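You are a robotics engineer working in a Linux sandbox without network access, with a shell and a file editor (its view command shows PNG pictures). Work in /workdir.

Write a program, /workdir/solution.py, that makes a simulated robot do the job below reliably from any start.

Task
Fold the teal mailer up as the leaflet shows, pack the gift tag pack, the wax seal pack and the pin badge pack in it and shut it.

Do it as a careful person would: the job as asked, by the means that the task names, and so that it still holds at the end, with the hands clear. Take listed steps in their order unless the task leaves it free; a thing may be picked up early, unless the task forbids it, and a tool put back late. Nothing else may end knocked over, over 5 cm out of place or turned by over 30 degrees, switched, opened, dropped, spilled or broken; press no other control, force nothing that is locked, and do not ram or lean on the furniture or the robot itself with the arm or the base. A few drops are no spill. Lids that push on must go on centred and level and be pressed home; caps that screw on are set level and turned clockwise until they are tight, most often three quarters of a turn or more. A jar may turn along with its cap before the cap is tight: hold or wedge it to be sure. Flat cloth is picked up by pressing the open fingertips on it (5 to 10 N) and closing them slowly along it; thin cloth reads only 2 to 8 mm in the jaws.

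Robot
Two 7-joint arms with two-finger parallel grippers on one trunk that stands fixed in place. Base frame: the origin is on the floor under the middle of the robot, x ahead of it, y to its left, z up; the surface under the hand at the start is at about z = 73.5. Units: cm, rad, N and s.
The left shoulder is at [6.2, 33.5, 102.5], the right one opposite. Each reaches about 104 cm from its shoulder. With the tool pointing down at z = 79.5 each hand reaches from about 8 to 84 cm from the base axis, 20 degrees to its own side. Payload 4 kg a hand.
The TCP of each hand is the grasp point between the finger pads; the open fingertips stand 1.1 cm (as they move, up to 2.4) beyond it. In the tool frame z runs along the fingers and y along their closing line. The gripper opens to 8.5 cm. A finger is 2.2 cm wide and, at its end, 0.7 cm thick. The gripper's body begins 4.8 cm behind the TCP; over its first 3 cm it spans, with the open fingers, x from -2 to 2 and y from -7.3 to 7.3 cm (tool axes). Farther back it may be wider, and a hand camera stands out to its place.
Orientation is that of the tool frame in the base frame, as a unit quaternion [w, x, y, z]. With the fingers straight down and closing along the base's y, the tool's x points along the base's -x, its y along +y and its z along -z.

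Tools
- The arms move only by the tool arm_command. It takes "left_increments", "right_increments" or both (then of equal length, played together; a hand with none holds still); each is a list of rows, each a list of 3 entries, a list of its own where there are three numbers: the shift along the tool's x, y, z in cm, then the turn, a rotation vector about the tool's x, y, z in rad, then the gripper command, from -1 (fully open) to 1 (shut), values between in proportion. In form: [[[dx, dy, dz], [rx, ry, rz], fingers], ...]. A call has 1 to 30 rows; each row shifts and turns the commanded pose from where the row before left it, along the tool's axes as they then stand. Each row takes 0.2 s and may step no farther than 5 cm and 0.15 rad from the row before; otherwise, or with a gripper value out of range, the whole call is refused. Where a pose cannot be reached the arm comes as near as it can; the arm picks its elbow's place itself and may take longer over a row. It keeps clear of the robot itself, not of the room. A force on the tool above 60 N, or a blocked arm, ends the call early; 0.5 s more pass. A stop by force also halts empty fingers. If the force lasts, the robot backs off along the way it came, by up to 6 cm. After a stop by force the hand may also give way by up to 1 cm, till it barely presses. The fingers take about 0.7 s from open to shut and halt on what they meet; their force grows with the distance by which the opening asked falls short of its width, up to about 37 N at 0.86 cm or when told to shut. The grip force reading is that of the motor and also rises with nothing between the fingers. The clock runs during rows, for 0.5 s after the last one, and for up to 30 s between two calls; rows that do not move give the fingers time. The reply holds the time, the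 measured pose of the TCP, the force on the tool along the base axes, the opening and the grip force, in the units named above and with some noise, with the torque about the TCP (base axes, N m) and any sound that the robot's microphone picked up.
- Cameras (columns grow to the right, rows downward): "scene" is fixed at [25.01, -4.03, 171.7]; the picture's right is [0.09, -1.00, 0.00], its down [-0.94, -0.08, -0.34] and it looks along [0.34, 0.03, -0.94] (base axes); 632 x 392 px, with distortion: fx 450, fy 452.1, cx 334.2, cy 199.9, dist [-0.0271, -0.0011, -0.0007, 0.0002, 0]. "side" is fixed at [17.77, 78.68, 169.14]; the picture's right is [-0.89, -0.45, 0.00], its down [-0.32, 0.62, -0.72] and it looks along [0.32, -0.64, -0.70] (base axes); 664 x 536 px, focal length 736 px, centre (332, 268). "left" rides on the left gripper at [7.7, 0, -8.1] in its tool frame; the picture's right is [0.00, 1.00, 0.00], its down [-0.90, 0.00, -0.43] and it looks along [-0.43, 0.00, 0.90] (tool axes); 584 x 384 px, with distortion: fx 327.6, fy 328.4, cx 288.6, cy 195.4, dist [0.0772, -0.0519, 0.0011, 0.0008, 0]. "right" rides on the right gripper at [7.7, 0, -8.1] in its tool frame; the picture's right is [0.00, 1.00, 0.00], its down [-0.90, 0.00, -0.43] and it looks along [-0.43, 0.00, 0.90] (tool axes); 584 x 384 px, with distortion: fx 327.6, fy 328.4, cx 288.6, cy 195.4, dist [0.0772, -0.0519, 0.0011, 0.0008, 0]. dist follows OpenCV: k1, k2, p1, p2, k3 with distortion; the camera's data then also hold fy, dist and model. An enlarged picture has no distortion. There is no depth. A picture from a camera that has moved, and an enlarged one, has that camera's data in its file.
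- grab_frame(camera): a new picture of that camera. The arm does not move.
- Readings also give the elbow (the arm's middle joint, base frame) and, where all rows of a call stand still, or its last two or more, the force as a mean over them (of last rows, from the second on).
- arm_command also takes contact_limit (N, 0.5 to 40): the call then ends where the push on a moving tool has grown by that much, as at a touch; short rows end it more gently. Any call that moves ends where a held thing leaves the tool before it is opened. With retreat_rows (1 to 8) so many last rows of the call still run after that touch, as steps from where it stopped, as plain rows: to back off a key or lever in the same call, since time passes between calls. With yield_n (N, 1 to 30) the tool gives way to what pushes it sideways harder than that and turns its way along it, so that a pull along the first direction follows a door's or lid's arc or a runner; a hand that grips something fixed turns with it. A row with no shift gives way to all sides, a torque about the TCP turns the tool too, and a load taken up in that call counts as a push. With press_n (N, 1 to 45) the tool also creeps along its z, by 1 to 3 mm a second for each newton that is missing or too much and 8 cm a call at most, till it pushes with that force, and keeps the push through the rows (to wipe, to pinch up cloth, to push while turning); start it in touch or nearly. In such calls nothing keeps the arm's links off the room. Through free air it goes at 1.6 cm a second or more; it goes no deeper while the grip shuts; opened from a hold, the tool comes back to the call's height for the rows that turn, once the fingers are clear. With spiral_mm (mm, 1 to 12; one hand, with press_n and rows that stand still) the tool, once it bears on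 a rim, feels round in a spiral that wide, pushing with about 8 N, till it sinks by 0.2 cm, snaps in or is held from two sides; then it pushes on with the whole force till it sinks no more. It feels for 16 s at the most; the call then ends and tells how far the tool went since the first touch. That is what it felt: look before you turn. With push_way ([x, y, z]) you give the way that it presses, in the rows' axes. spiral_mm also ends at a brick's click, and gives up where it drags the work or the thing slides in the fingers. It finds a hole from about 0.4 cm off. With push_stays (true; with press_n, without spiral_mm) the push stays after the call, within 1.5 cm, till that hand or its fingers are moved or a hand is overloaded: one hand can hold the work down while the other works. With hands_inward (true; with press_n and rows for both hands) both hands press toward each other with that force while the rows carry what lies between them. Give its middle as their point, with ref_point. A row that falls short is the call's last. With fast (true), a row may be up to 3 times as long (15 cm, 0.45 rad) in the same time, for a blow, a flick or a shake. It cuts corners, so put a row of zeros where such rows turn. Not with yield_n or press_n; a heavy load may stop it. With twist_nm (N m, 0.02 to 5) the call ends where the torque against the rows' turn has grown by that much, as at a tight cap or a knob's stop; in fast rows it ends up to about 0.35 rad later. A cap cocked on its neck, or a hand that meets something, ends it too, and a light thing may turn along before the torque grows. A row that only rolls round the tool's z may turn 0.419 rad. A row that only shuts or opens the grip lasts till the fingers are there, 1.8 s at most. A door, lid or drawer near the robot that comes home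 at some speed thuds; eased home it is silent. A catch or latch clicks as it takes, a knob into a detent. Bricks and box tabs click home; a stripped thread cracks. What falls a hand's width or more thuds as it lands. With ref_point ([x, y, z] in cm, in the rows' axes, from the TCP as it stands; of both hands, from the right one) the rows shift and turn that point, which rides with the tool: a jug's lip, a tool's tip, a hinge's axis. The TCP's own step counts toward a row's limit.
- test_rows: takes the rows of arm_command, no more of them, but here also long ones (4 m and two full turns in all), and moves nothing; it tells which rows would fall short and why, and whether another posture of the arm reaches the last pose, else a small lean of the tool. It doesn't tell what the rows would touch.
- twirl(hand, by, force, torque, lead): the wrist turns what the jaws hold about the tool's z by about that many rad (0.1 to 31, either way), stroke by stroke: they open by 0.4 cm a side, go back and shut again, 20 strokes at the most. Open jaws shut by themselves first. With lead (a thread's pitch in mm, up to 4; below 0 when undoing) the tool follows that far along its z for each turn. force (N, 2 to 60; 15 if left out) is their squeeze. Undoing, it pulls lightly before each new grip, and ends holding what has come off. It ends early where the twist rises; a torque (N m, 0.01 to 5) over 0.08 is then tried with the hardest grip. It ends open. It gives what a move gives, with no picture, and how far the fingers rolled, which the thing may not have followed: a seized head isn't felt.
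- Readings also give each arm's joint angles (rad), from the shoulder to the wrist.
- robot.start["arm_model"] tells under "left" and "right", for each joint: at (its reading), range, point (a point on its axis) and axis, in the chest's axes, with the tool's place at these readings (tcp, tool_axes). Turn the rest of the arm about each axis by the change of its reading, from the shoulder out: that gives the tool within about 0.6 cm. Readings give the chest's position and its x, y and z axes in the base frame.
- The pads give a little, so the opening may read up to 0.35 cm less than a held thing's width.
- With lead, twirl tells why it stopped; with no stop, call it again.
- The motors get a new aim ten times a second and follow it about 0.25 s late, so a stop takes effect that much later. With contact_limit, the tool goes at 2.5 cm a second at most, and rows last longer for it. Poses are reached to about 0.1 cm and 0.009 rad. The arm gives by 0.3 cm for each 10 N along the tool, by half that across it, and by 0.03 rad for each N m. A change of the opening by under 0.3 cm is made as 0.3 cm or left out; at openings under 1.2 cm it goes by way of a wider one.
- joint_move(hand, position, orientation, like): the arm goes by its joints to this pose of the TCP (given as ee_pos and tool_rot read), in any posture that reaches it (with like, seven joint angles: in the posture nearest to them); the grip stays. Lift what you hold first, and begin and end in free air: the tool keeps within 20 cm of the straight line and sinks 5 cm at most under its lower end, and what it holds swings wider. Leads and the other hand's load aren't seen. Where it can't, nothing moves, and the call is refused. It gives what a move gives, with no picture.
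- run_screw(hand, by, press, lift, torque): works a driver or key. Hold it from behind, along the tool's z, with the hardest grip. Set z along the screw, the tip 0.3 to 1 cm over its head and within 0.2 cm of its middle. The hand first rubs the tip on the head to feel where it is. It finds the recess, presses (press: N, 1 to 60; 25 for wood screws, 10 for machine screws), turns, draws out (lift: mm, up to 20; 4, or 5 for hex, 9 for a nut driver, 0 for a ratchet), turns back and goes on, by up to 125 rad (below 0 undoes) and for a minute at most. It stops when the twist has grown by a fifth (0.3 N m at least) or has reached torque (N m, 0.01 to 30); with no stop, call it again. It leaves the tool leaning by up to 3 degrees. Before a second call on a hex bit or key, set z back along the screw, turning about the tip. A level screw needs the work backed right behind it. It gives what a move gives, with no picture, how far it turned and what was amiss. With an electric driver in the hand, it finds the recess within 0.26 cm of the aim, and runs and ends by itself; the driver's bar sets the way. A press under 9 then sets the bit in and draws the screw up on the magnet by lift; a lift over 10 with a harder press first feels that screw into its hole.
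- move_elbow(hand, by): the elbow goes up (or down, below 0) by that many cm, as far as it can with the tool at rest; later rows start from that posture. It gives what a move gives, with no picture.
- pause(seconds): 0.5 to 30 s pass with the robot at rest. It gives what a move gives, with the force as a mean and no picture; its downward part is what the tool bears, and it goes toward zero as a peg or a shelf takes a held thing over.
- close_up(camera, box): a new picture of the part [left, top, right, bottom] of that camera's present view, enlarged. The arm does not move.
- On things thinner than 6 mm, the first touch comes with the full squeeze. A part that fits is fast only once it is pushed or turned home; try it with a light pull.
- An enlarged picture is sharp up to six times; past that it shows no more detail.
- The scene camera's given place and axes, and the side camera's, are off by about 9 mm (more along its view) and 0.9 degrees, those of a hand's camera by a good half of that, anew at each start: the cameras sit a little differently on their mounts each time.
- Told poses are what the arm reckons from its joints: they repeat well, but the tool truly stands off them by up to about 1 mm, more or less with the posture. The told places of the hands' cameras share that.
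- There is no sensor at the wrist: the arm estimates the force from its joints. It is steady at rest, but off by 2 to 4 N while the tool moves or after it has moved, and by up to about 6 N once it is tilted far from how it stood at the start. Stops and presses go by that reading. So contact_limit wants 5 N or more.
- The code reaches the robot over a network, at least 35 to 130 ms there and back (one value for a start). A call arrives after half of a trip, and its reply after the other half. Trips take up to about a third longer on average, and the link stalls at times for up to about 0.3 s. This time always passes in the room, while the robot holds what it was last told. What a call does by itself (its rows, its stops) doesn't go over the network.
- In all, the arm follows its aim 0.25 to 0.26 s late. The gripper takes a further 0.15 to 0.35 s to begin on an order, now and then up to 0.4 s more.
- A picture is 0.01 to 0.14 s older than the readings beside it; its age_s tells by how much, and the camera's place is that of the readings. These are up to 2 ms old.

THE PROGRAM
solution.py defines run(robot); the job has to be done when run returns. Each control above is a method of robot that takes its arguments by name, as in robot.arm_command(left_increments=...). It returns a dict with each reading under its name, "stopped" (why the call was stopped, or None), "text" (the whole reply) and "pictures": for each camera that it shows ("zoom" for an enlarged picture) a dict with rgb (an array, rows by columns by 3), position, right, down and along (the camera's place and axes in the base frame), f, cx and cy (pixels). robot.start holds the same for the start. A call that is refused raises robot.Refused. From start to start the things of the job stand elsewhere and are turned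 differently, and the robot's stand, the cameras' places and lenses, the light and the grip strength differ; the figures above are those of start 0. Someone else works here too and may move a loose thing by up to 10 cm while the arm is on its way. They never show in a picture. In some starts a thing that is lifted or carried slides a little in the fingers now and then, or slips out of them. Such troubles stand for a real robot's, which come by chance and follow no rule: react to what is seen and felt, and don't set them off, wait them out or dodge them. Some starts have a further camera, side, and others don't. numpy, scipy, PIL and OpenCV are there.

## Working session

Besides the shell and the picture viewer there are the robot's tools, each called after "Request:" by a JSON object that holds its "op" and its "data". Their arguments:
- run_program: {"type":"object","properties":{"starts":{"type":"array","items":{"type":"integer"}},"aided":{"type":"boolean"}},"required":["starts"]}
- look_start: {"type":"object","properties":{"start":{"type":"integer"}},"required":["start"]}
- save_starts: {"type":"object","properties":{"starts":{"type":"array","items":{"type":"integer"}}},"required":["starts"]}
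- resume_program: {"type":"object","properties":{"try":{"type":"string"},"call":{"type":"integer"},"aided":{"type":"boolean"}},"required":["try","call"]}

Start 0 reads:
t: 0.0
left_ee_pos: [53.9, 6.82, 107.42]
left_tool_rot: [0.0, 0.0, 1.0, 0.001]
left_force: [0.0, 0.0, 0.0]
left_torque: [0.0, 0.0, 0.0]
left_width: 8.53
left_gripper_force: 0.0
left_joint angles: [0.323, 0.614, -0.387, 0.951, 0.222, 1.611, 2.506]
left_elbow: [29.0, 25.91, 137.01]
right_ee_pos: [44.14, -31.69, 105.03]
right_tool_rot: [0.0, 0.0, 1.0, 0.0]
right_force: [0.0, 0.0, 0.0]
right_torque: [0.0, 0.0, 0.0]
right_width: 8.53
right_gripper_force: 0.1
right_joint angles: [-0.88, 0.653, -1.588, 1.613, 0.654, 1.548, 2.412]
right_elbow: [21.09, -53.1, 136.3]
chest position: [-0.0, 0.0, 102.5]
chest axes: [[1.0, 0.0004, 0.0], [-0.0004, 1.0, 0.0], [0.0, 0.0, 1.0]]
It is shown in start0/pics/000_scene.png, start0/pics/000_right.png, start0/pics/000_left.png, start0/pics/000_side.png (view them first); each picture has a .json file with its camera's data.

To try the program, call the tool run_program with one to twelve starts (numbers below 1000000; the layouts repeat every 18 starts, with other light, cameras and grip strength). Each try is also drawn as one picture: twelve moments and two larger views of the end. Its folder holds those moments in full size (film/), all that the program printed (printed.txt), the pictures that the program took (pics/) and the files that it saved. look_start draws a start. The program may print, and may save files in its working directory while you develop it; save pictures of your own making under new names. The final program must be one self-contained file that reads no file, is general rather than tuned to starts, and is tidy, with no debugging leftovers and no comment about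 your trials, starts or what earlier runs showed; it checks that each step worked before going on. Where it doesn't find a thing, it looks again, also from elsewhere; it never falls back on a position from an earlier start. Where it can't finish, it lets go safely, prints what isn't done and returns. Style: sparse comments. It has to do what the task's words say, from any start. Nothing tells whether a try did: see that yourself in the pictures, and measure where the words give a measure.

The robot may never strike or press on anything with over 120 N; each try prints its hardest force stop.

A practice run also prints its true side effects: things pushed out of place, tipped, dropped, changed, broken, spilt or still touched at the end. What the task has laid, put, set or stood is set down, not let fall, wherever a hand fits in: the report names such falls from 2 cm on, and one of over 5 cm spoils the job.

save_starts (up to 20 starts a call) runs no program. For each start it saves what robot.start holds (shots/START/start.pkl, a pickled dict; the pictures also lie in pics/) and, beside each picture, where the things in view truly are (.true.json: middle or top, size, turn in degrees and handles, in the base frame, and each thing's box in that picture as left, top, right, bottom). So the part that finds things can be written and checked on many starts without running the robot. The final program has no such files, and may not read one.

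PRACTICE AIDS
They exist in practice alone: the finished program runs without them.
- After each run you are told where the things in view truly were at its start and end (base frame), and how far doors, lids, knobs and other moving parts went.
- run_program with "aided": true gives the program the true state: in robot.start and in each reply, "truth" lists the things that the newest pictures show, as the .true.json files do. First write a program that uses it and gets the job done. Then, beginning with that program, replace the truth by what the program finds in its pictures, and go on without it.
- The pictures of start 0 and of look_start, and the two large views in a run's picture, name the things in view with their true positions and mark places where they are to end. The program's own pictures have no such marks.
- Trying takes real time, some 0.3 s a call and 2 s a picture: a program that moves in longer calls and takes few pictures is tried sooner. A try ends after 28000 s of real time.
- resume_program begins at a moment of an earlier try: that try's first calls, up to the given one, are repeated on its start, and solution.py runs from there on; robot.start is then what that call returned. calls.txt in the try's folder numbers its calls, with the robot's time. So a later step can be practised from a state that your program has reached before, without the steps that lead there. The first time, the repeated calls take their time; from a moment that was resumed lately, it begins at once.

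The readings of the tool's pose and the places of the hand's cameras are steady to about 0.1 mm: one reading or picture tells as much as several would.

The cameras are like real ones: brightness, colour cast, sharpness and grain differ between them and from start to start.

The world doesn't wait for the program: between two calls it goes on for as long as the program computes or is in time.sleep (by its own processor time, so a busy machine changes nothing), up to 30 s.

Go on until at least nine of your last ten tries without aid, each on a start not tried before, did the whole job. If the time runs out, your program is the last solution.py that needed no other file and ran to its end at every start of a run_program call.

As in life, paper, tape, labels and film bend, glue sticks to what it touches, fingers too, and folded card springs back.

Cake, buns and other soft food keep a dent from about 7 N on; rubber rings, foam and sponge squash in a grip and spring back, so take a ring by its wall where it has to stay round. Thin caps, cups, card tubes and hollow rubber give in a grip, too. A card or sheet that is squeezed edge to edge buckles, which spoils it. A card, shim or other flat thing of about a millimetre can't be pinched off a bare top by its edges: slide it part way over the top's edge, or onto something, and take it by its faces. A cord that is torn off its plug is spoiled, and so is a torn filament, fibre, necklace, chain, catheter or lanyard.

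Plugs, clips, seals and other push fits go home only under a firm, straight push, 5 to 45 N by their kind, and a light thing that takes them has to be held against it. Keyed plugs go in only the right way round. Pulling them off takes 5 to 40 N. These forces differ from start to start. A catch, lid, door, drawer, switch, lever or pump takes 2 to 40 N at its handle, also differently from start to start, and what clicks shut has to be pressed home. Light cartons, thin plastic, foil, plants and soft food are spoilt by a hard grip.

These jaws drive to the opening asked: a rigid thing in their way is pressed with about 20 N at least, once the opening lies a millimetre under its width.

```bash
cd /workdir && ls -laR . | head -50 && cat start0/pics/*.json && nproc && free -g && python3 -c "import cv2, scipy, numpy; print(cv2.__version__, scipy.__version__, numpy.__version__)"
```

```text
.:
total 16
drwxr-xr-x  4 agent agent 4096 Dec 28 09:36 .
drwxr-xr-x 22 root  root  4096 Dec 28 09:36 ..
drwxr-xr-x  2 agent agent 4096 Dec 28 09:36 pics
drwxr-xr-x  3 agent agent 4096 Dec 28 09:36 start0

./pics:
total 8
drwxr-xr-x 2 agent agent 4096 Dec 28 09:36 .
drwxr-xr-x 4 agent agent 4096 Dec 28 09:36 ..

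./start0:
total 12
drwxr-xr-x 3 agent agent 4096 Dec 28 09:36 .
drwxr-xr-x 4 agent agent 4096 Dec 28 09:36 ..
drwxr-xr-x 2 agent agent 4096 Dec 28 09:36 pics

./start0/pics:
total 1628
drwxr-xr-x 2 agent agent   4096 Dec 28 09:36 .
drwxr-xr-x 3 agent agent   4096 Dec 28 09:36 ..
-rw-r--r-- 1 agent agent    266 Jan  1  1970 000_left.json
-rw-r--r-- 1 agent agent 357251 Jan  1  1970 000_left.png
-rw-r--r-- 1 agent agent    272 Jan  1  1970 000_right.json
-rw-r--r-- 1 agent agent 337757 Jan  1  1970 000_right.png
-rw-r--r-- 1 agent agent    275 Jan  1  1970 000_scene.json
-rw-r--r-- 1 agent agent 384727 Jan  1  1970 000_scene.png
-rw-r--r-- 1 agent agent    196 Jan  1  1970 000_side.json
-rw-r--r-- 1 agent agent 556815 Jan  1  1970 000_side.png
{"position": [46.22, 6.79, 115.55], "right": [0.0013, 1.0, 0.0011], "down": [0.9028, -0.0017, 0.43], "along": [0.43, 0.0004, -0.9028], "f": 327.6, "cx": 288.6, "cy": 195.4, "fy": 328.4, "dist": [0.0772, -0.0519, 0.0011, 0.0008, 0], "model": "radial", "age_s": 0.023}{"position": [36.44, -31.75, 113.16], "right": [-0.0001, 1.0, -0.0007], "down": [0.903, 0.0004, 0.4295], "along": [0.4295, -0.0006, -0.903], "f": 327.6, "cx": 288.6, "cy": 195.4, "fy": 328.4, "dist": [0.0772, -0.0519, 0.0011, 0.0008, 0], "model": "radial", "age_s": 0.021}{"position": [25.01, -4.03, 171.7], "right": [0.0855, -0.9963, 0.0], "down": [-0.9367, -0.0804, -0.3408], "along": [0.3396, 0.0291, -0.9401], "f": 450.0, "cx": 334.2, "cy": 199.9, "fy": 452.1, "dist": [-0.0271, -0.0011, -0.0007, 0.0002, 0], "model": "radial", "age_s": 0.092}{"position": [17.77, 78.68, 169.14], "right": [-0.8922, -0.4516, 0.0], "down": [-0.3156, 0.6236, -0.7153], "along": [0.323, -0.6382, -0.6989], "f": 736.3, "cx": 332.0, "cy": 268.0, "age_s": 0.065}2
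               total        used        free      shared  buff/cache   available
Mem:               3           0           3           0           0           3
Swap:              0           0           0
4.12.0 1.16.1 2.3.5
```

View /workdir/start0/pics/000_scene.png

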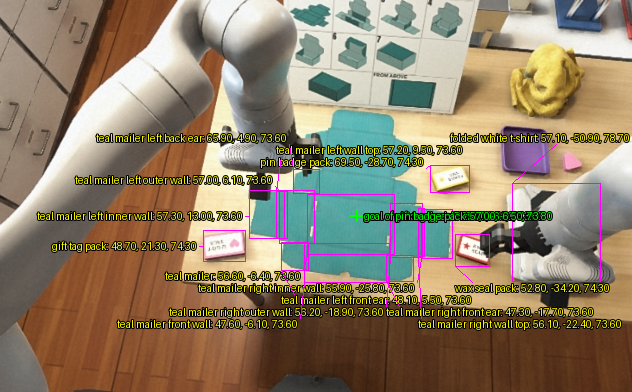

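View /workdir/start0/pics/000_side.png

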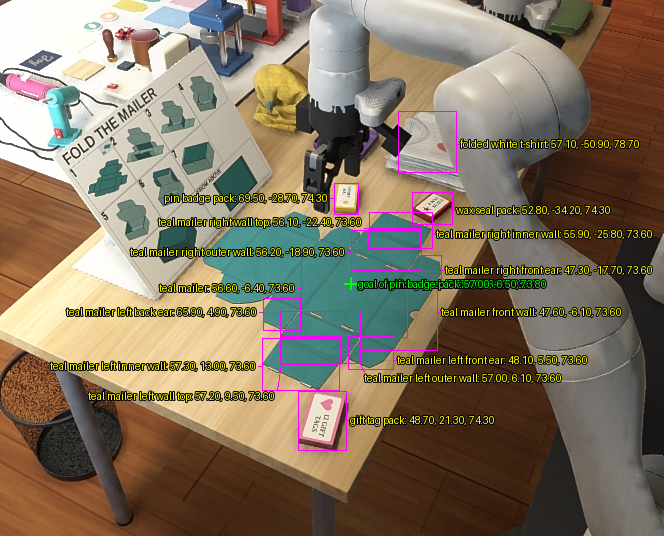

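View /workdir/start0/pics/000_left.png

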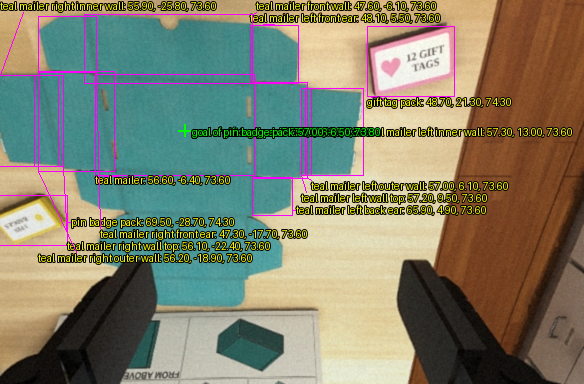

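View /workdir/start0/pics/000_right.png

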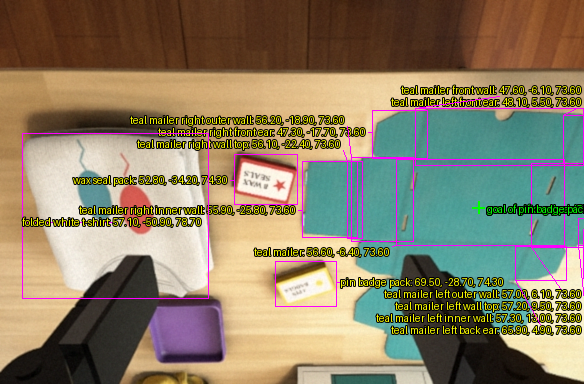

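Request:
{"op": "save_starts", "data": {"starts": [0,1,2,3,4,5,6,7,8,9,10,11,12,13,14,15,16,17]}}

```text
shots/0: start.pkl, pics/000_scene.true.json, pics/000_right.true.json, pics/000_left.true.json, pics/000_side.true.json
shots/1: start.pkl, pics/000_scene.true.json, pics/000_right.true.json, pics/000_left.true.json, pics/000_side.true.json
shots/2: start.pkl, pics/000_scene.true.json, pics/000_right.true.json, pics/000_left.true.json, pics/000_side.true.json
shots/3: start.pkl, pics/000_scene.true.json, pics/000_right.true.json, pics/000_left.true.json, pics/000_side.true.json
shots/4: start.pkl, pics/000_scene.true.json, pics/000_right.true.json, pics/000_left.true.json, pics/000_side.true.json
shots/5: start.pkl, pics/000_scene.true.json, pics/000_right.true.json, pics/000_left.true.json, pics/000_side.true.json
shots/6: start.pkl, pics/000_scene.true.json, pics/000_right.true.json, pics/000_left.true.json, pics/000_side.true.json
shots/7: start.pkl, pics/000_scene.true.json, pics/000_right.true.json, pics/000_left.true.json, pics/000_side.true.json
shots/8: start.pkl, pics/000_scene.true.json, pics/000_right.true.json, pics/000_left.true.json, pics/000_side.true.json
shots/9: start.pkl, pics/000_scene.true.json, pics/000_right.true.json, pics/000_left.true.json, pics/000_side.true.json
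shots/10: start.pkl, pics/000_scene.true.json, pics/000_right.true.json, pics/000_left.true.json, pics/000_side.true.json
shots/11: start.pkl, pics/000_scene.true.json, pics/000_right.true.json, pics/000_left.true.json, pics/000_side.true.json
shots/12: start.pkl, pics/000_scene.true.json, pics/000_right.true.json, pics/000_left.true.json, pics/000_side.true.json
shots/13: start.pkl, pics/000_scene.true.json, pics/000_right.true.json, pics/000_left.true.json, pics/000_side.true.json
shots/14: start.pkl, pics/000_scene.true.json, pics/000_right.true.json, pics/000_left.true.json, pics/000_side.true.json
shots/15: start.pkl, pics/000_scene.true.json, pics/000_right.true.json, pics/000_left.true.json, pics/000_side.true.json
shots/16: start.pkl, pics/000_scene.true.json, pics/000_right.true.json, pics/000_left.true.json, pics/000_side.true.json
shots/17: start.pkl, pics/000_scene.true.json, pics/000_right.true.json, pics/000_left.true.json, pics/000_side.true.json
```

```bash
cd /workdir && ls -R shots | head -40; cat shots/0/pics/*scene.true.json
```

```text
shots:
0
1
10
11
12
13
14
15
16
17
2
3
4
5
6
7
8
9

shots/0:
pics
start.pkl

shots/0/pics:
000_left.json
000_left.png
000_left.true.json
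000_right.json
000_right.png
000_right.true.json
000_scene.json
000_scene.png
000_scene.true.json
000_side.json
000_side.png
000_side.true.json

shots/1:
pics
{"time_s": 0.0, "things": [{"name": "teal mailer", "centre": [56.6, -6.4, 73.6], "size": [18.6, 11.8, 0.3], "yaw": -92.0, "tilt": 0, "foot_top_z": [73.5, 73.8], "box": [307, 194, 394, 254]}, {"name": "gift tag pack", "centre": [48.7, 21.3, 74.3], "size": [8.8, 5.2, 1.6], "yaw": 104.0, "tilt": 0, "foot_top_z": [73.5, 75.1], "box": [203, 230, 245, 261]}, {"name": "teal mailer inside", "top": [57.0, -6.5, 73.8], "size": [14.2, 9.1], "yaw": -92.0}, {"name": "wax seal pack", "centre": [52.8, -34.2, 74.3], "size": [7.0, 4.8, 1.6], "yaw": -104.0, "tilt": 0, "foot_top_z": [73.5, 75.1], "box": [455, 234, 489, 266]}, {"name": "pin badge pack", "centre": [69.5, -28.7, 74.3], "size": [7.8, 4.4, 1.6], "yaw": -68.0, "tilt": 0, "foot_top_z": [73.5, 75.1], "box": [430, 165, 469, 192]}, {"name": "teal mailer left outer wall", "centre": [57.0, 6.1, 73.6], "moves": "turns", "axis": [1.0, -0.03, 0.0], "pivot": [56.9, 2.9, 73.6], "now": -0.0, "shut_open": [90.0, 0.0], "box": [279, 190, 314, 243]}, {"name": "teal mailer left wall top", "centre": [57.2, 9.5, 73.6], "moves": "turns", "axis": [1.0, -0.03, 0.0], "pivot": [57.2, 9.2, 73.6], "now": 0.0, "shut_open": [90.0, 0.0], "box": [276, 191, 287, 238]}, {"name": "teal mailer right inner wall", "centre": [55.9, -25.8, 73.6], "handles": [[55.9, -28.2, 73.6]], "moves": "turns", "axis": [-1.0, 0.03, 0.0], "pivot": [56.1, -22.7, 73.6], "now": 0.0, "shut_open": [90.0, 0.0], "box": [421, 209, 452, 258]}, {"name": "teal mailer left front ear", "centre": [48.1, 5.5, 73.6], "handles": [[48.6, 7.5, 73.6]], "moves": "turns", "axis": [1.0, -0.03, 0.0], "pivot": [47.8, 2.9, 73.6], "now": -0.0, "shut_open":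 [90.0, 0.0], "box": [281, 242, 308, 270]}, {"name": "teal mailer right front ear", "centre": [47.3, -17.7, 73.6], "handles": [[47.6, -19.8, 73.6]], "moves": "turns", "axis": [-1.0, 0.03, 0.0], "pivot": [47.2, -15.1, 73.6], "now": -0.0, "shut_open": [90.0, 0.0], "box": [386, 255, 413, 281]}, {"name": "teal mailer left inner wall", "centre": [57.3, 13.0, 73.6], "handles": [[57.4, 15.3, 73.6]], "moves": "turns", "axis": [1.0, -0.03, 0.0], "pivot": [57.2, 9.9, 73.6], "now": 0.0, "shut_open": [90.0, 0.0], "box": [249, 190, 284, 238]}, {"name": "teal mailer right wall top", "centre": [56.1, -22.4, 73.6], "moves": "turns", "axis": [-1.0, 0.03, 0.0], "pivot": [56.1, -22.1, 73.6], "now": 0.0, "shut_open": [90.0, 0.0], "box": [418, 208, 424, 256]}, {"name": "folded white t-shirt", "centre": [57.1, -50.9, 78.7], "size": [18.9, 22.9, 2.1], "yaw": -90.0, "tilt": 0, "foot_top_z": [77.7, 79.7], "box": [512, 183, 600, 281]}, {"name": "teal mailer left back ear", "centre": [65.9, 4.9, 73.6], "handles": [[65.6, 6.9, 73.6]], "moves": "turns", "axis": [1.0, -0.03, 0.0], "pivot": [66.0, 2.2, 73.6], "now": 0.0, "shut_open": [90.0, 0.0], "box": [293, 169, 319, 193]}, {"name": "teal mailer right outer wall", "centre": [56.2, -18.9, 73.6], "moves": "turns", "axis": [-1.0, 0.03, 0.0], "pivot": [56.3, -15.8, 73.6], "now": -0.0, "shut_open": [90.0, 0.0], "box": [390, 203, 422, 257]}, {"name": "teal mailer front wall", "centre": [47.6, -6.1, 73.6], "moves": "turns", "axis": [0.03, 1.0, 0.0], "pivot": [50.7, -6.2, 73.6], "now": 0.0, "shut_open": [90.0, 0.0], "box": [304, 243, 389, 282]}]}
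```

```bash
cd /workdir && cat > /tmp/a.py <<'E'
import json,glob,pickle
for s in range(18):
    th={}
    for f in glob.glob(f'shots/{s}/pics/*.true.json'):
        for t in json.load(open(f))['things']:
            th[t['name']]=t
    print('---',s)
    for n,t in sorted(th.items()):
        if s==0: print({k:v for k,v in t.items() if k!='box'})
        elif 'moves' not in t: print(n,t.get('centre',t.get('top')),t['size'],t['yaw'])
d=pickle.load(open('shots/0/start.pkl','rb'))
print(d.keys())
for k,v in d.items():
    if k!='pictures': print(k,v)
for k,v in d['pictures'].items(): print(k,{a:b for a,b in v.items() if a!='rgb'})
E
python3 /tmp/a.py
```

```text
--- 0
{'name': 'folded white t-shirt', 'centre': [57.1, -50.9, 78.7], 'size': [18.9, 22.9, 2.1], 'yaw': -90.0, 'tilt': 0, 'foot_top_z': [77.7, 79.7]}
{'name': 'gift tag pack', 'centre': [48.7, 21.3, 74.3], 'size': [8.8, 5.2, 1.6], 'yaw': 104.0, 'tilt': 0, 'foot_top_z': [73.5, 75.1]}
{'name': 'pin badge pack', 'centre': [69.5, -28.7, 74.3], 'size': [7.8, 4.4, 1.6], 'yaw': -68.0, 'tilt': 0, 'foot_top_z': [73.5, 75.1]}
{'name': 'teal mailer', 'centre': [56.6, -6.4, 73.6], 'size': [18.6, 11.8, 0.3], 'yaw': -92.0, 'tilt': 0, 'foot_top_z': [73.5, 73.8]}
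{'name': 'teal mailer front wall', 'centre': [47.6, -6.1, 73.6], 'moves': 'turns', 'axis': [0.03, 1.0, 0.0], 'pivot': [50.7, -6.2, 73.6], 'now': 0.0, 'shut_open': [90.0, 0.0]}
{'name': 'teal mailer inside', 'top': [57.0, -6.5, 73.8], 'size': [14.2, 9.1], 'yaw': -92.0}
{'name': 'teal mailer left back ear', 'centre': [65.9, 4.9, 73.6], 'handles': [[65.6, 6.9, 73.6]], 'moves': 'turns', 'axis': [1.0, -0.03, 0.0], 'pivot': [66.0, 2.2, 73.6], 'now': 0.0, 'shut_open': [90.0, 0.0]}
{'name': 'teal mailer left front ear', 'centre': [48.1, 5.5, 73.6], 'handles': [[48.6, 7.5, 73.6]], 'moves': 'turns', 'axis': [1.0, -0.03, 0.0], 'pivot': [47.8, 2.9, 73.6], 'now': -0.0, 'shut_open': [90.0, 0.0]}
{'name': 'teal mailer left inner wall', 'centre': [57.3, 13.0, 73.6], 'handles': [[57.4, 15.3, 73.6]], 'moves': 'turns', 'axis': [1.0, -0.03, 0.0], 'pivot': [57.2, 9.9, 73.6], 'now': 0.0, 'shut_open': [90.0, 0.0]}
{'name': 'teal mailer left outer wall', 'centre': [57.0, 6.1, 73.6], 'moves': 'turns', 'axis': [1.0, -0.03, 0.0], 'pivot': [56.9, 2.9, 73.6], 'now': -0.0, 'shut_open': [90.0, 0.0]}
{'name': 'teal mailer left wall top', 'centre': [57.2, 9.5, 73.6], 'moves': 'turns', 'axis': [1.0, -0.03, 0.0], 'pivot': [57.2, 9.2, 73.6], 'now': 0.0, 'shut_open': [90.0, 0.0]}
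{'name': 'teal mailer right front ear', 'centre': [47.3, -17.7, 73.6], 'handles': [[47.6, -19.8, 73.6]], 'moves': 'turns', 'axis': [-1.0, 0.03, 0.0], 'pivot': [47.2, -15.1, 73.6], 'now': -0.0, 'shut_open': [90.0, 0.0]}
{'name': 'teal mailer right inner wall', 'centre': [55.9, -25.8, 73.6], 'handles': [[55.9, -28.2, 73.6]], 'moves': 'turns', 'axis': [-1.0, 0.03, 0.0], 'pivot': [56.1, -22.7, 73.6], 'now': 0.0, 'shut_open': [90.0, 0.0]}
{'name': 'teal mailer right outer wall', 'centre': [56.2, -18.9, 73.6], 'moves': 'turns', 'axis': [-1.0, 0.03, 0.0], 'pivot': [56.3, -15.8, 73.6], 'now': -0.0, 'shut_open': [90.0, 0.0]}
{'name': 'teal mailer right wall top', 'centre': [56.1, -22.4, 73.6], 'moves': 'turns', 'axis': [-1.0, 0.03, 0.0], 'pivot': [56.1, -22.1, 73.6], 'now': 0.0, 'shut_open': [90.0, 0.0]}
{'name': 'wax seal pack', 'centre': [52.8, -34.2, 74.3], 'size': [7.0, 4.8, 1.6], 'yaw': -104.0, 'tilt': 0, 'foot_top_z': [73.5, 75.1]}
--- 1
gift tag pack [55.3, 30.1, 74.3] [8.8, 5.2, 1.6] 140.0
pin badge pack [71.2, -25.1, 74.3] [7.8, 4.4, 1.6] 167.0
teal mailer [61.4, 2.6, 73.6] [18.6, 11.8, 0.3] -65.0
teal mailer inside [61.7, 2.8, 73.8] [14.2, 9.1] -65.0
wax seal pack [48.6, -21.6, 74.3] [7.0, 4.8, 1.6] 86.0
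--- 2
folded white t-shirt [57.1, -55.9, 78.7] [18.9, 22.9, 2.1] -90.0
gift tag pack [49.2, 17.7, 74.3] [8.8, 5.2, 1.6] 3.0
pin badge pack [75.6, -33.6, 74.3] [7.8, 4.4, 1.6] 96.0
teal mailer [56.8, -8.2, 73.6] [18.6, 11.8, 0.3] -55.0
teal mailer inside [57.1, -8.0, 73.8] [14.2, 9.1] -55.0
wax seal pack [65.0, -34.3, 74.3] [7.0, 4.8, 1.6] -38.0
--- 3
folded white t-shirt [57.1, -45.9, 78.7] [18.9, 22.9, 2.1] -90.0
gift tag pack [45.9, 23.4, 74.3] [8.8, 5.2, 1.6] 98.0
pin badge pack [75.5, -23.2, 74.3] [7.8, 4.4, 1.6] 86.0
teal mailer [54.8, -1.0, 73.6] [18.6, 11.8, 0.3] -91.0
teal mailer inside [55.2, -1.0, 73.8] [14.2, 9.1] -91.0
wax seal pack [45.0, -24.2, 74.3] [7.0, 4.8, 1.6] 81.0
--- 4
folded white t-shirt [63.0, -36.0, 74.5] [18.9, 22.9, 2.1] -91.0
gift tag pack [64.3, 37.4, 74.3] [8.8, 5.2, 1.6] 115.0
pin badge pack [87.7, -16.4, 74.3] [7.8, 4.4, 1.6] 68.0
teal mailer [56.6, 4.8, 73.6] [18.6, 11.8, 0.3] -106.0
teal mailer inside [57.0, 4.7, 73.8] [14.2, 9.1] -106.0
wax seal pack [63.1, -18.0, 74.3] [7.0, 4.8, 1.6] 123.0
--- 5
gift tag pack [50.4, 27.6, 74.3] [8.8, 5.2, 1.6] -156.0
pin badge pack [81.3, -25.3, 74.3] [7.8, 4.4, 1.6] -20.0
teal mailer [54.4, 0.6, 73.6] [18.6, 11.8, 0.3] -115.0
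teal mailer inside [54.8, 0.4, 73.8] [14.2, 9.1] -115.0
wax seal pack [64.8, -25.1, 74.3] [7.0, 4.8, 1.6] 179.0
--- 6
folded white t-shirt [62.1, -40.9, 78.7] [18.9, 22.9, 2.1] -90.0
gift tag pack [66.2, 27.3, 74.3] [8.8, 5.2, 1.6] -81.0
pin badge pack [78.4, -13.7, 74.3] [7.8, 4.4, 1.6] -56.0
teal mailer [56.0, 4.5, 73.6] [18.6, 11.8, 0.3] -84.0
teal mailer inside [56.4, 4.6, 73.8] [14.2, 9.1] -84.0
wax seal pack [65.1, -24.1, 74.3] [7.0, 4.8, 1.6] -29.0
--- 7
folded white t-shirt [58.0, -51.0, 74.5] [18.9, 22.9, 2.1] -91.0
gift tag pack [54.4, 20.5, 74.3] [8.8, 5.2, 1.6] 126.0
pin badge pack [77.9, -27.4, 74.3] [7.8, 4.4, 1.6] -29.0
teal mailer [55.2, -11.8, 73.6] [18.6, 11.8, 0.3] -77.0
teal mailer inside [55.6, -11.7, 73.8] [14.2, 9.1] -77.0
wax seal pack [45.5, -33.2, 74.3] [7.0, 4.8, 1.6] 98.0
--- 8
folded white t-shirt [52.1, -45.9, 78.7] [18.9, 22.9, 2.1] -90.0
gift tag pack [40.5, 25.2, 74.3] [8.8, 5.2, 1.6] -15.0
pin badge pack [73.5, -19.3, 74.3] [7.8, 4.4, 1.6] 100.0
teal mailer [45.2, -2.8, 73.6] [18.6, 11.8, 0.3] -85.0
teal mailer inside [45.6, -2.7, 73.8] [14.2, 9.1] -85.0
wax seal pack [61.8, -23.1, 74.3] [7.0, 4.8, 1.6] 89.0
--- 9
folded white t-shirt [58.0, -51.1, 74.5] [18.9, 22.9, 2.1] -91.0
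gift tag pack [73.8, 13.2, 74.3] [8.8, 5.2, 1.6] 45.0
pin badge pack [77.8, -27.4, 74.3] [7.8, 4.4, 1.6] 72.0
teal mailer [49.4, -8.1, 73.6] [18.6, 11.8, 0.3] -95.0
teal mailer inside [49.8, -8.1, 73.8] [14.2, 9.1] -95.0
wax seal pack [62.0, -32.3, 74.3] [7.0, 4.8, 1.6] 172.0
--- 10
folded white t-shirt [53.0, -51.0, 74.5] [18.9, 22.9, 2.1] -91.0
gift tag pack [40.7, 24.9, 74.3] [8.8, 5.2, 1.6] 108.0
pin badge pack [73.0, -27.6, 74.3] [7.8, 4.4, 1.6] -76.0
teal mailer [49.5, -3.9, 73.6] [18.6, 11.8, 0.3] -86.0
teal mailer inside [49.9, -3.9, 73.8] [14.2, 9.1] -86.0
wax seal pack [38.9, -29.4, 74.3] [7.0, 4.8, 1.6] -120.0
--- 11
gift tag pack [60.1, 29.7, 74.3] [8.8, 5.2, 1.6] 119.0
pin badge pack [78.5, -20.5, 74.3] [7.8, 4.4, 1.6] 12.0
teal mailer [56.9, -0.4, 73.6] [18.6, 11.8, 0.3] -96.0
teal mailer inside [57.3, -0.4, 73.8] [14.2, 9.1] -96.0
wax seal pack [78.6, -29.1, 74.3] [7.0, 4.8, 1.6] 44.0
--- 12
folded white t-shirt [62.1, -45.9, 78.7] [18.9, 22.9, 2.1] -90.0
gift tag pack [78.3, 25.8, 74.3] [8.8, 5.2, 1.6] -11.0
pin badge pack [79.3, -24.2, 74.3] [7.8, 4.4, 1.6] 23.0
teal mailer [59.0, -0.1, 73.6] [18.6, 11.8, 0.3] -110.0
teal mailer inside [59.4, -0.3, 73.8] [14.2, 9.1] -110.0
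wax seal pack [64.7, -27.5, 74.3] [7.0, 4.8, 1.6] -43.0
--- 13
gift tag pack [55.2, 29.5, 74.3] [8.8, 5.2, 1.6] 107.0
pin badge pack [83.3, -14.3, 74.3] [7.8, 4.4, 1.6] 178.0
teal mailer [60.4, 0.7, 73.6] [18.6, 11.8, 0.3] -80.0
teal mailer inside [60.8, 0.8, 73.8] [14.2, 9.1] -80.0
wax seal pack [53.8, -25.8, 74.3] [7.0, 4.8, 1.6] 43.0
--- 14
folded white t-shirt [58.0, -46.0, 74.5] [18.9, 22.9, 2.1] -91.0
gift tag pack [47.0, 29.5, 74.3] [8.8, 5.2, 1.6] 125.0
pin badge pack [76.4, -22.1, 74.3] [7.8, 4.4, 1.6] -52.0
teal mailer [52.2, 2.9, 73.6] [18.6, 11.8, 0.3] -110.0
teal mailer inside [52.6, 2.8, 73.8] [14.2, 9.1] -110.0
wax seal pack [51.2, -28.1, 74.3] [7.0, 4.8, 1.6] 60.0
--- 15
folded white t-shirt [52.1, -40.9, 78.7] [18.9, 22.9, 2.1] -90.0
gift tag pack [47.4, 29.0, 74.3] [8.8, 5.2, 1.6] 88.0
pin badge pack [56.3, -23.8, 74.3] [7.8, 4.4, 1.6] -46.0
teal mailer [45.5, -1.9, 73.6] [18.6, 11.8, 0.3] -93.0
teal mailer inside [45.9, -1.9, 73.8] [14.2, 9.1] -93.0
wax seal pack [75.8, -17.1, 74.3] [7.0, 4.8, 1.6] -59.0
--- 16
folded white t-shirt [62.1, -45.9, 78.7] [18.9, 22.9, 2.1] -90.0
gift tag pack [52.2, 28.1, 74.3] [8.8, 5.2, 1.6] -34.0
pin badge pack [66.9, -24.4, 74.3] [7.8, 4.4, 1.6] 88.0
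teal mailer [60.3, 3.7, 73.6] [18.6, 11.8, 0.3] -105.0
teal mailer inside [60.7, 3.6, 73.8] [14.2, 9.1] -105.0
wax seal pack [58.0, -24.5, 74.3] [7.0, 4.8, 1.6] -32.0
--- 17
folded white t-shirt [62.1, -50.9, 78.7] [18.9, 22.9, 2.1] -90.0
gift tag pack [66.5, 23.6, 74.3] [8.8, 5.2, 1.6] 128.0
pin badge pack [78.0, -31.6, 74.3] [7.8, 4.4, 1.6] 47.0
teal mailer [60.8, -2.0, 73.6] [18.6, 11.8, 0.3] -57.0
teal mailer inside [61.2, -1.7, 73.8] [14.2, 9.1] -57.0
wax seal pack [53.6, -34.7, 74.3] [7.0, 4.8, 1.6] -10.0
dict_keys(['stopped', 'text', 't', 'left_ee_pos', 'left_tool_rot', 'left_force', 'left_torque', 'left_width', 'left_gripper_force', 'left_joint angles', 'left_elbow', 'right_ee_pos', 'right_tool_rot', 'right_force', 'right_torque', 'right_width', 'right_gripper_force', 'right_joint angles', 'right_elbow', 'chest position', 'chest axes', 'pictures', 'arm_model'])
stopped None
text t: 0.0
left_ee_pos: [53.9, 6.82, 107.42]
left_tool_rot: [0.0, 0.0, 1.0, 0.001]
left_force: [0.0, 0.0, 0.0]
left_torque: [0.0, 0.0, 0.0]
left_width: 8.53
left_gripper_force: 0.0
left_joint angles: [0.323, 0.614, -0.387, 0.951, 0.222, 1.611, 2.506]
left_elbow: [29.0, 25.91, 137.01]
right_ee_pos: [44.14, -31.69, 105.03]
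right_tool_rot: [0.0, 0.0, 1.0, 0.0]
right_force: [0.0, 0.0, 0.0]
right_torque: [0.0, 0.0, 0.0]
right_width: 8.53
right_gripper_force: 0.1
right_joint angles: [-0.88, 0.653, -1.588, 1.613, 0.654, 1.548, 2.412]
right_elbow: [21.09, -53.1, 136.3]
chest position: [-0.0, 0.0, 102.5]
chest axes: [[1.0, 0.0004, 0.0], [-0.0004, 1.0, 0.0], [0.0, 0.0, 1.0]]
t 0.0
left_ee_pos [53.9, 6.82, 107.42]
left_tool_rot [0.0, 0.0, 1.0, 0.001]
left_force [0.0, 0.0, 0.0]
left_torque [0.0, 0.0, 0.0]
left_width 8.53
left_gripper_force 0.0
left_joint angles [0.323, 0.614, -0.387, 0.951, 0.222, 1.611, 2.506]
left_elbow [29.0, 25.91, 137.01]
right_ee_pos [44.14, -31.69, 105.03]
right_tool_rot [0.0, 0.0, 1.0, 0.0]
right_force [0.0, 0.0, 0.0]
right_torque [0.0, 0.0, 0.0]
right_width 8.53
right_gripper_force 0.1
right_joint angles [-0.88, 0.653, -1.588, 1.613, 0.654, 1.548, 2.412]
right_elbow [21.09, -53.1, 136.3]
chest position [-0.0, 0.0, 102.5]
chest axes [[1.0, 0.0004, 0.0], [-0.0004, 1.0, 0.0], [0.0, 0.0, 1.0]]
arm_model {'left': {'at': [0.32254, 0.61488, -0.38799, 0.95138, 0.22183, 1.61076, 2.50699], 'range': [[-3.05433, 3.05433], [-2.19911, 2.19911], [-3.05433, 3.05433], [0.03491, 2.53073], [-3.05433, 3.05433], [-2.04204, 2.04204], [-3.05433, 3.05433]], 'point': [[6.0, 33.0, -12.84], [6.17, 33.51, 0.0], [17.88, 30.27, 17.19], [29.02, 25.92, 34.51], [45.4, 13.06, 35.47], [53.91, 6.76, 35.89], [53.91, 6.77, 19.14]], 'axis': [[0.0, 0.0, -1.0], [0.3169, 0.9485, 0.0], [0.5471, -0.1828, 0.8169], [0.5864, 0.78, -0.2182], [0.804, -0.5934, 0.0394], [0.5938, 0.8046, 0.0016], [0.0006, 0.0016, -1.0]], 'slides': [False, False, False, False, False, False, False], 'tcp': [53.91, 6.8, 4.94], 'tool_axes': [[-1.0, 0.0011, -0.0006], [0.0011, 1.0, 0.0016], [0.0006, 0.0016, -1.0]]}, 'right': {'at': [-0.88, 0.65293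, -1.5886, 1.61234, 0.65363, 1.54863, 2.4117], 'range': [[-3.05433, 3.05433], [-2.19911, 2.19911], [-3.05433, 3.05433], [0.03491, 2.53073], [-3.05433, 3.05433], [-2.04204, 2.04204], [-3.05433, 3.05433]], 'point': [[6.0, -33.0, -12.84], [5.59, -33.34, 0.0], [13.24, -43.6, 16.71], [21.05, -53.07, 33.81], [36.24, -38.79, 33.73], [44.12, -31.71, 33.5], [44.12, -31.7, 16.75]], 'axis': [[0.0, 0.0, 1.0], [0.7708, 0.6371, 0.0], [-0.3871, 0.4683, -0.7943], [-0.5197, 0.6007, 0.6075], [-0.7449, -0.6669, 0.0222], [-0.667, 0.745, -0.0006], [-0.0004, 0.0004, 1.0]], 'slides': [False, False, False, False, False, False, False], 'tcp': [44.12, -31.71, 2.55], 'tool_axes': [[-1.0, -0.0003, -0.0004], [-0.0003, 1.0, -0.0004], [0.0004, -0.0004, -1.0]]}}
scene {'position': array([ 25.01,  -4.03, 171.7 ]), 'right': array([ 0.0855, -0.9963,  0.    ]), 'down': array([-0.9367, -0.0804, -0.3408]), 'along': array([ 0.3396,  0.0291, -0.9401]), 'f': 450.0, 'cx': 334.2, 'cy': 199.9, 'fy': 452.1, 'dist': array([-0.0271, -0.0011, -0.0007,  0.0002,  0.    ]), 'model': 'radial', 'age_s': 0.092}
right {'position': array([ 36.44, -31.75, 113.16]), 'right': array([-1.e-04,  1.e+00, -7.e-04]), 'down': array([9.030e-01, 4.000e-04, 4.295e-01]), 'along': array([ 4.295e-01, -6.000e-04, -9.030e-01]), 'f': 327.6, 'cx': 288.6, 'cy': 195.4, 'fy': 328.4, 'dist': array([ 0.0772, -0.0519,  0.0011,  0.0008,  0.    ]), 'model': 'radial', 'age_s': 0.021}
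left {'position': array([ 46.22,   6.79, 115.55]), 'right': array([0.0013, 1.    , 0.0011]), 'down': array([ 0.9028, -0.0017,  0.43  ]), 'along': array([ 4.300e-01,  4.000e-04, -9.028e-01]), 'f': 327.6, 'cx': 288.6, 'cy': 195.4, 'fy': 328.4, 'dist': array([ 0.0772, -0.0519,  0.0011,  0.0008,  0.    ]), 'model': 'radial', 'age_s': 0.023}
side {'position': array([ 17.77,  78.68, 169.14]), 'right': array([-0.8922, -0.4516,  0.    ]), 'down': array([-0.3156,  0.6236, -0.7153]), 'along': array([ 0.323 , -0.6382, -0.6989]), 'f': 736.3, 'cx': 332.0, 'cy': 268.0, 'age_s': 0.065}
```

```bash
cd /workdir && mkdir -p v && cat > /tmp/m.py <<'E'
from PIL import Image
ims=[Image.open(f'shots/{s}/pics/000_scene.png') for s in range(18)]
for k in range(2):
    W=Image.new('RGB',(640*3,400*3))
    for i in range(9):
        im=ims[k*9+i]; print(im.size)
        im=im.resize((640,400))
        W.paste(im,((i%3)*640,(i//3)*400))
    W.save(f'v/m{k}.png')
E
python3 /tmp/m.py
```

```text
(632, 392)
(632, 392)
(632, 392)
(632, 392)
(632, 392)
(632, 392)
(632, 392)
(632, 392)
(632, 392)
(632, 392)
(632, 392)
(632, 392)
(632, 392)
(632, 392)
(632, 392)
(632, 392)
(632, 392)
(632, 392)
```

View /workdir/v/m0.png

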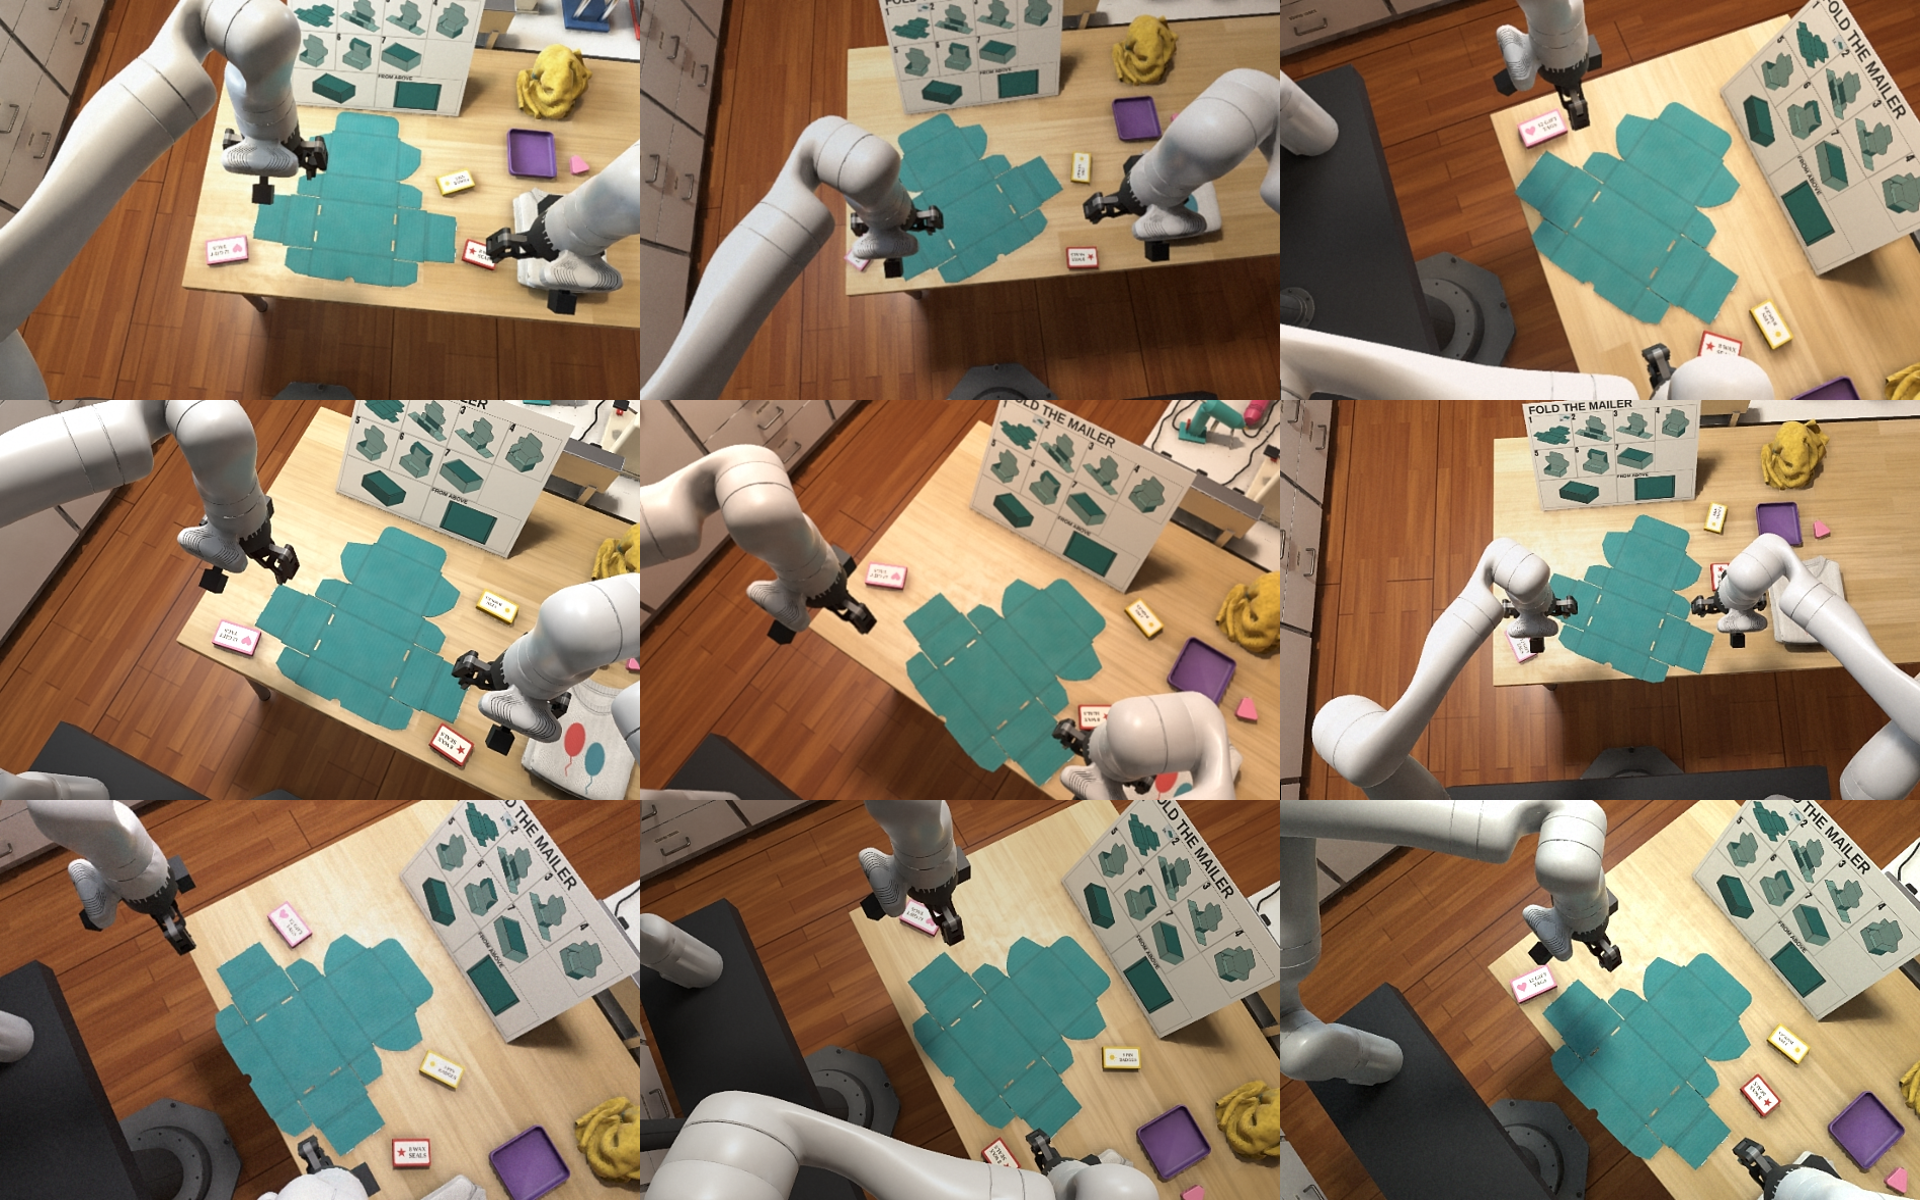

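View /workdir/v/m1.png

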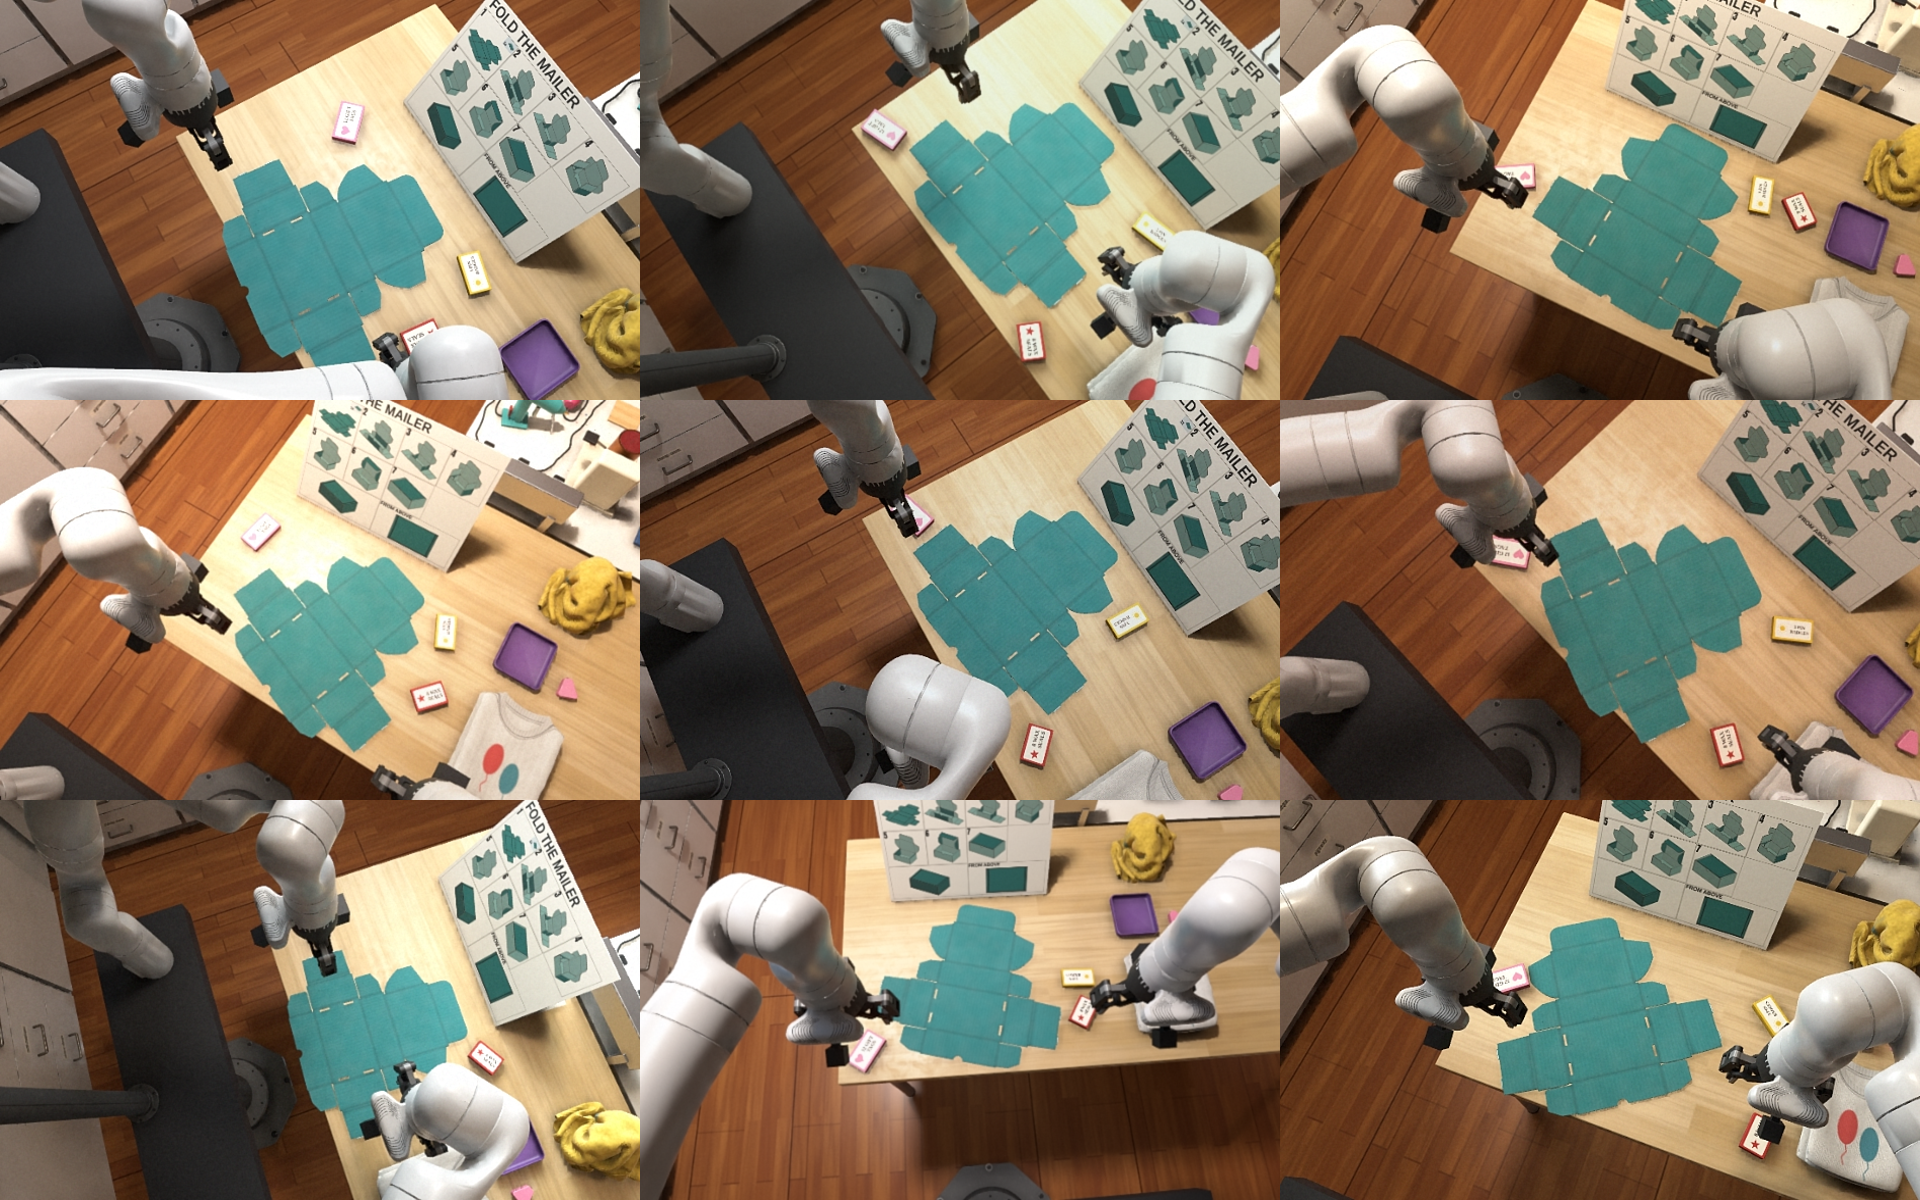

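```bash
cd /workdir && cat > solution.py <<'E'
import numpy as np
from PIL import Image
from scipy.spatial.transform import Rotation as R

def run(robot):
    for t in robot.start.get('truth',[]): print(t)
    print([m for m in dir(robot) if not m.startswith('__')])
    r=robot.close_up(camera='side',box=[60,40,290,300])
    print(r['text'])
    Image.fromarray(r['pictures']['zoom']['rgb']).save('leaf_side.png')
    r=robot.joint_move(hand='left',position=[45,35,105],orientation=[0,0,1,0])
    print(r['text'])
    r=robot.close_up(camera='scene',box=[270,0,480,120])
    Image.fromarray(r['pictures']['zoom']['rgb']).save('leaf_scene.png')
    r=robot.close_up(camera='scene',box=[240,100,470,295])
    Image.fromarray(r['pictures']['zoom']['rgb']).save('blank_scene.png')
    print({k:v for k,v in r['pictures']['zoom'].items() if k!='rgb'})
    for t in r.get('truth',[]): print(t)
    # hand camera looks at the leaflet
    q=(R.from_euler('y',-0.5)*R.from_quat([0,1,0,0])).as_quat()
    r=robot.joint_move(hand='right',position=[68,-6,100],orientation=[q[3],q[0],q[1],q[2]])
    print(r['text'])
    r=robot.grab_frame(camera='right')
    Image.fromarray(r['pictures']['right']['rgb']).save('leaf_hand.png')
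    r=robot.close_up(camera='right',box=[150,100,440,300])
    Image.fromarray(r['pictures']['zoom']['rgb']).save('leaf_hand2.png')
    r=robot.arm_command(right_increments=[[[0,0,-1],[0,0,0],-1]])
    print(r['text'],r['pictures'].keys())
E
```

```text
(no output)
```

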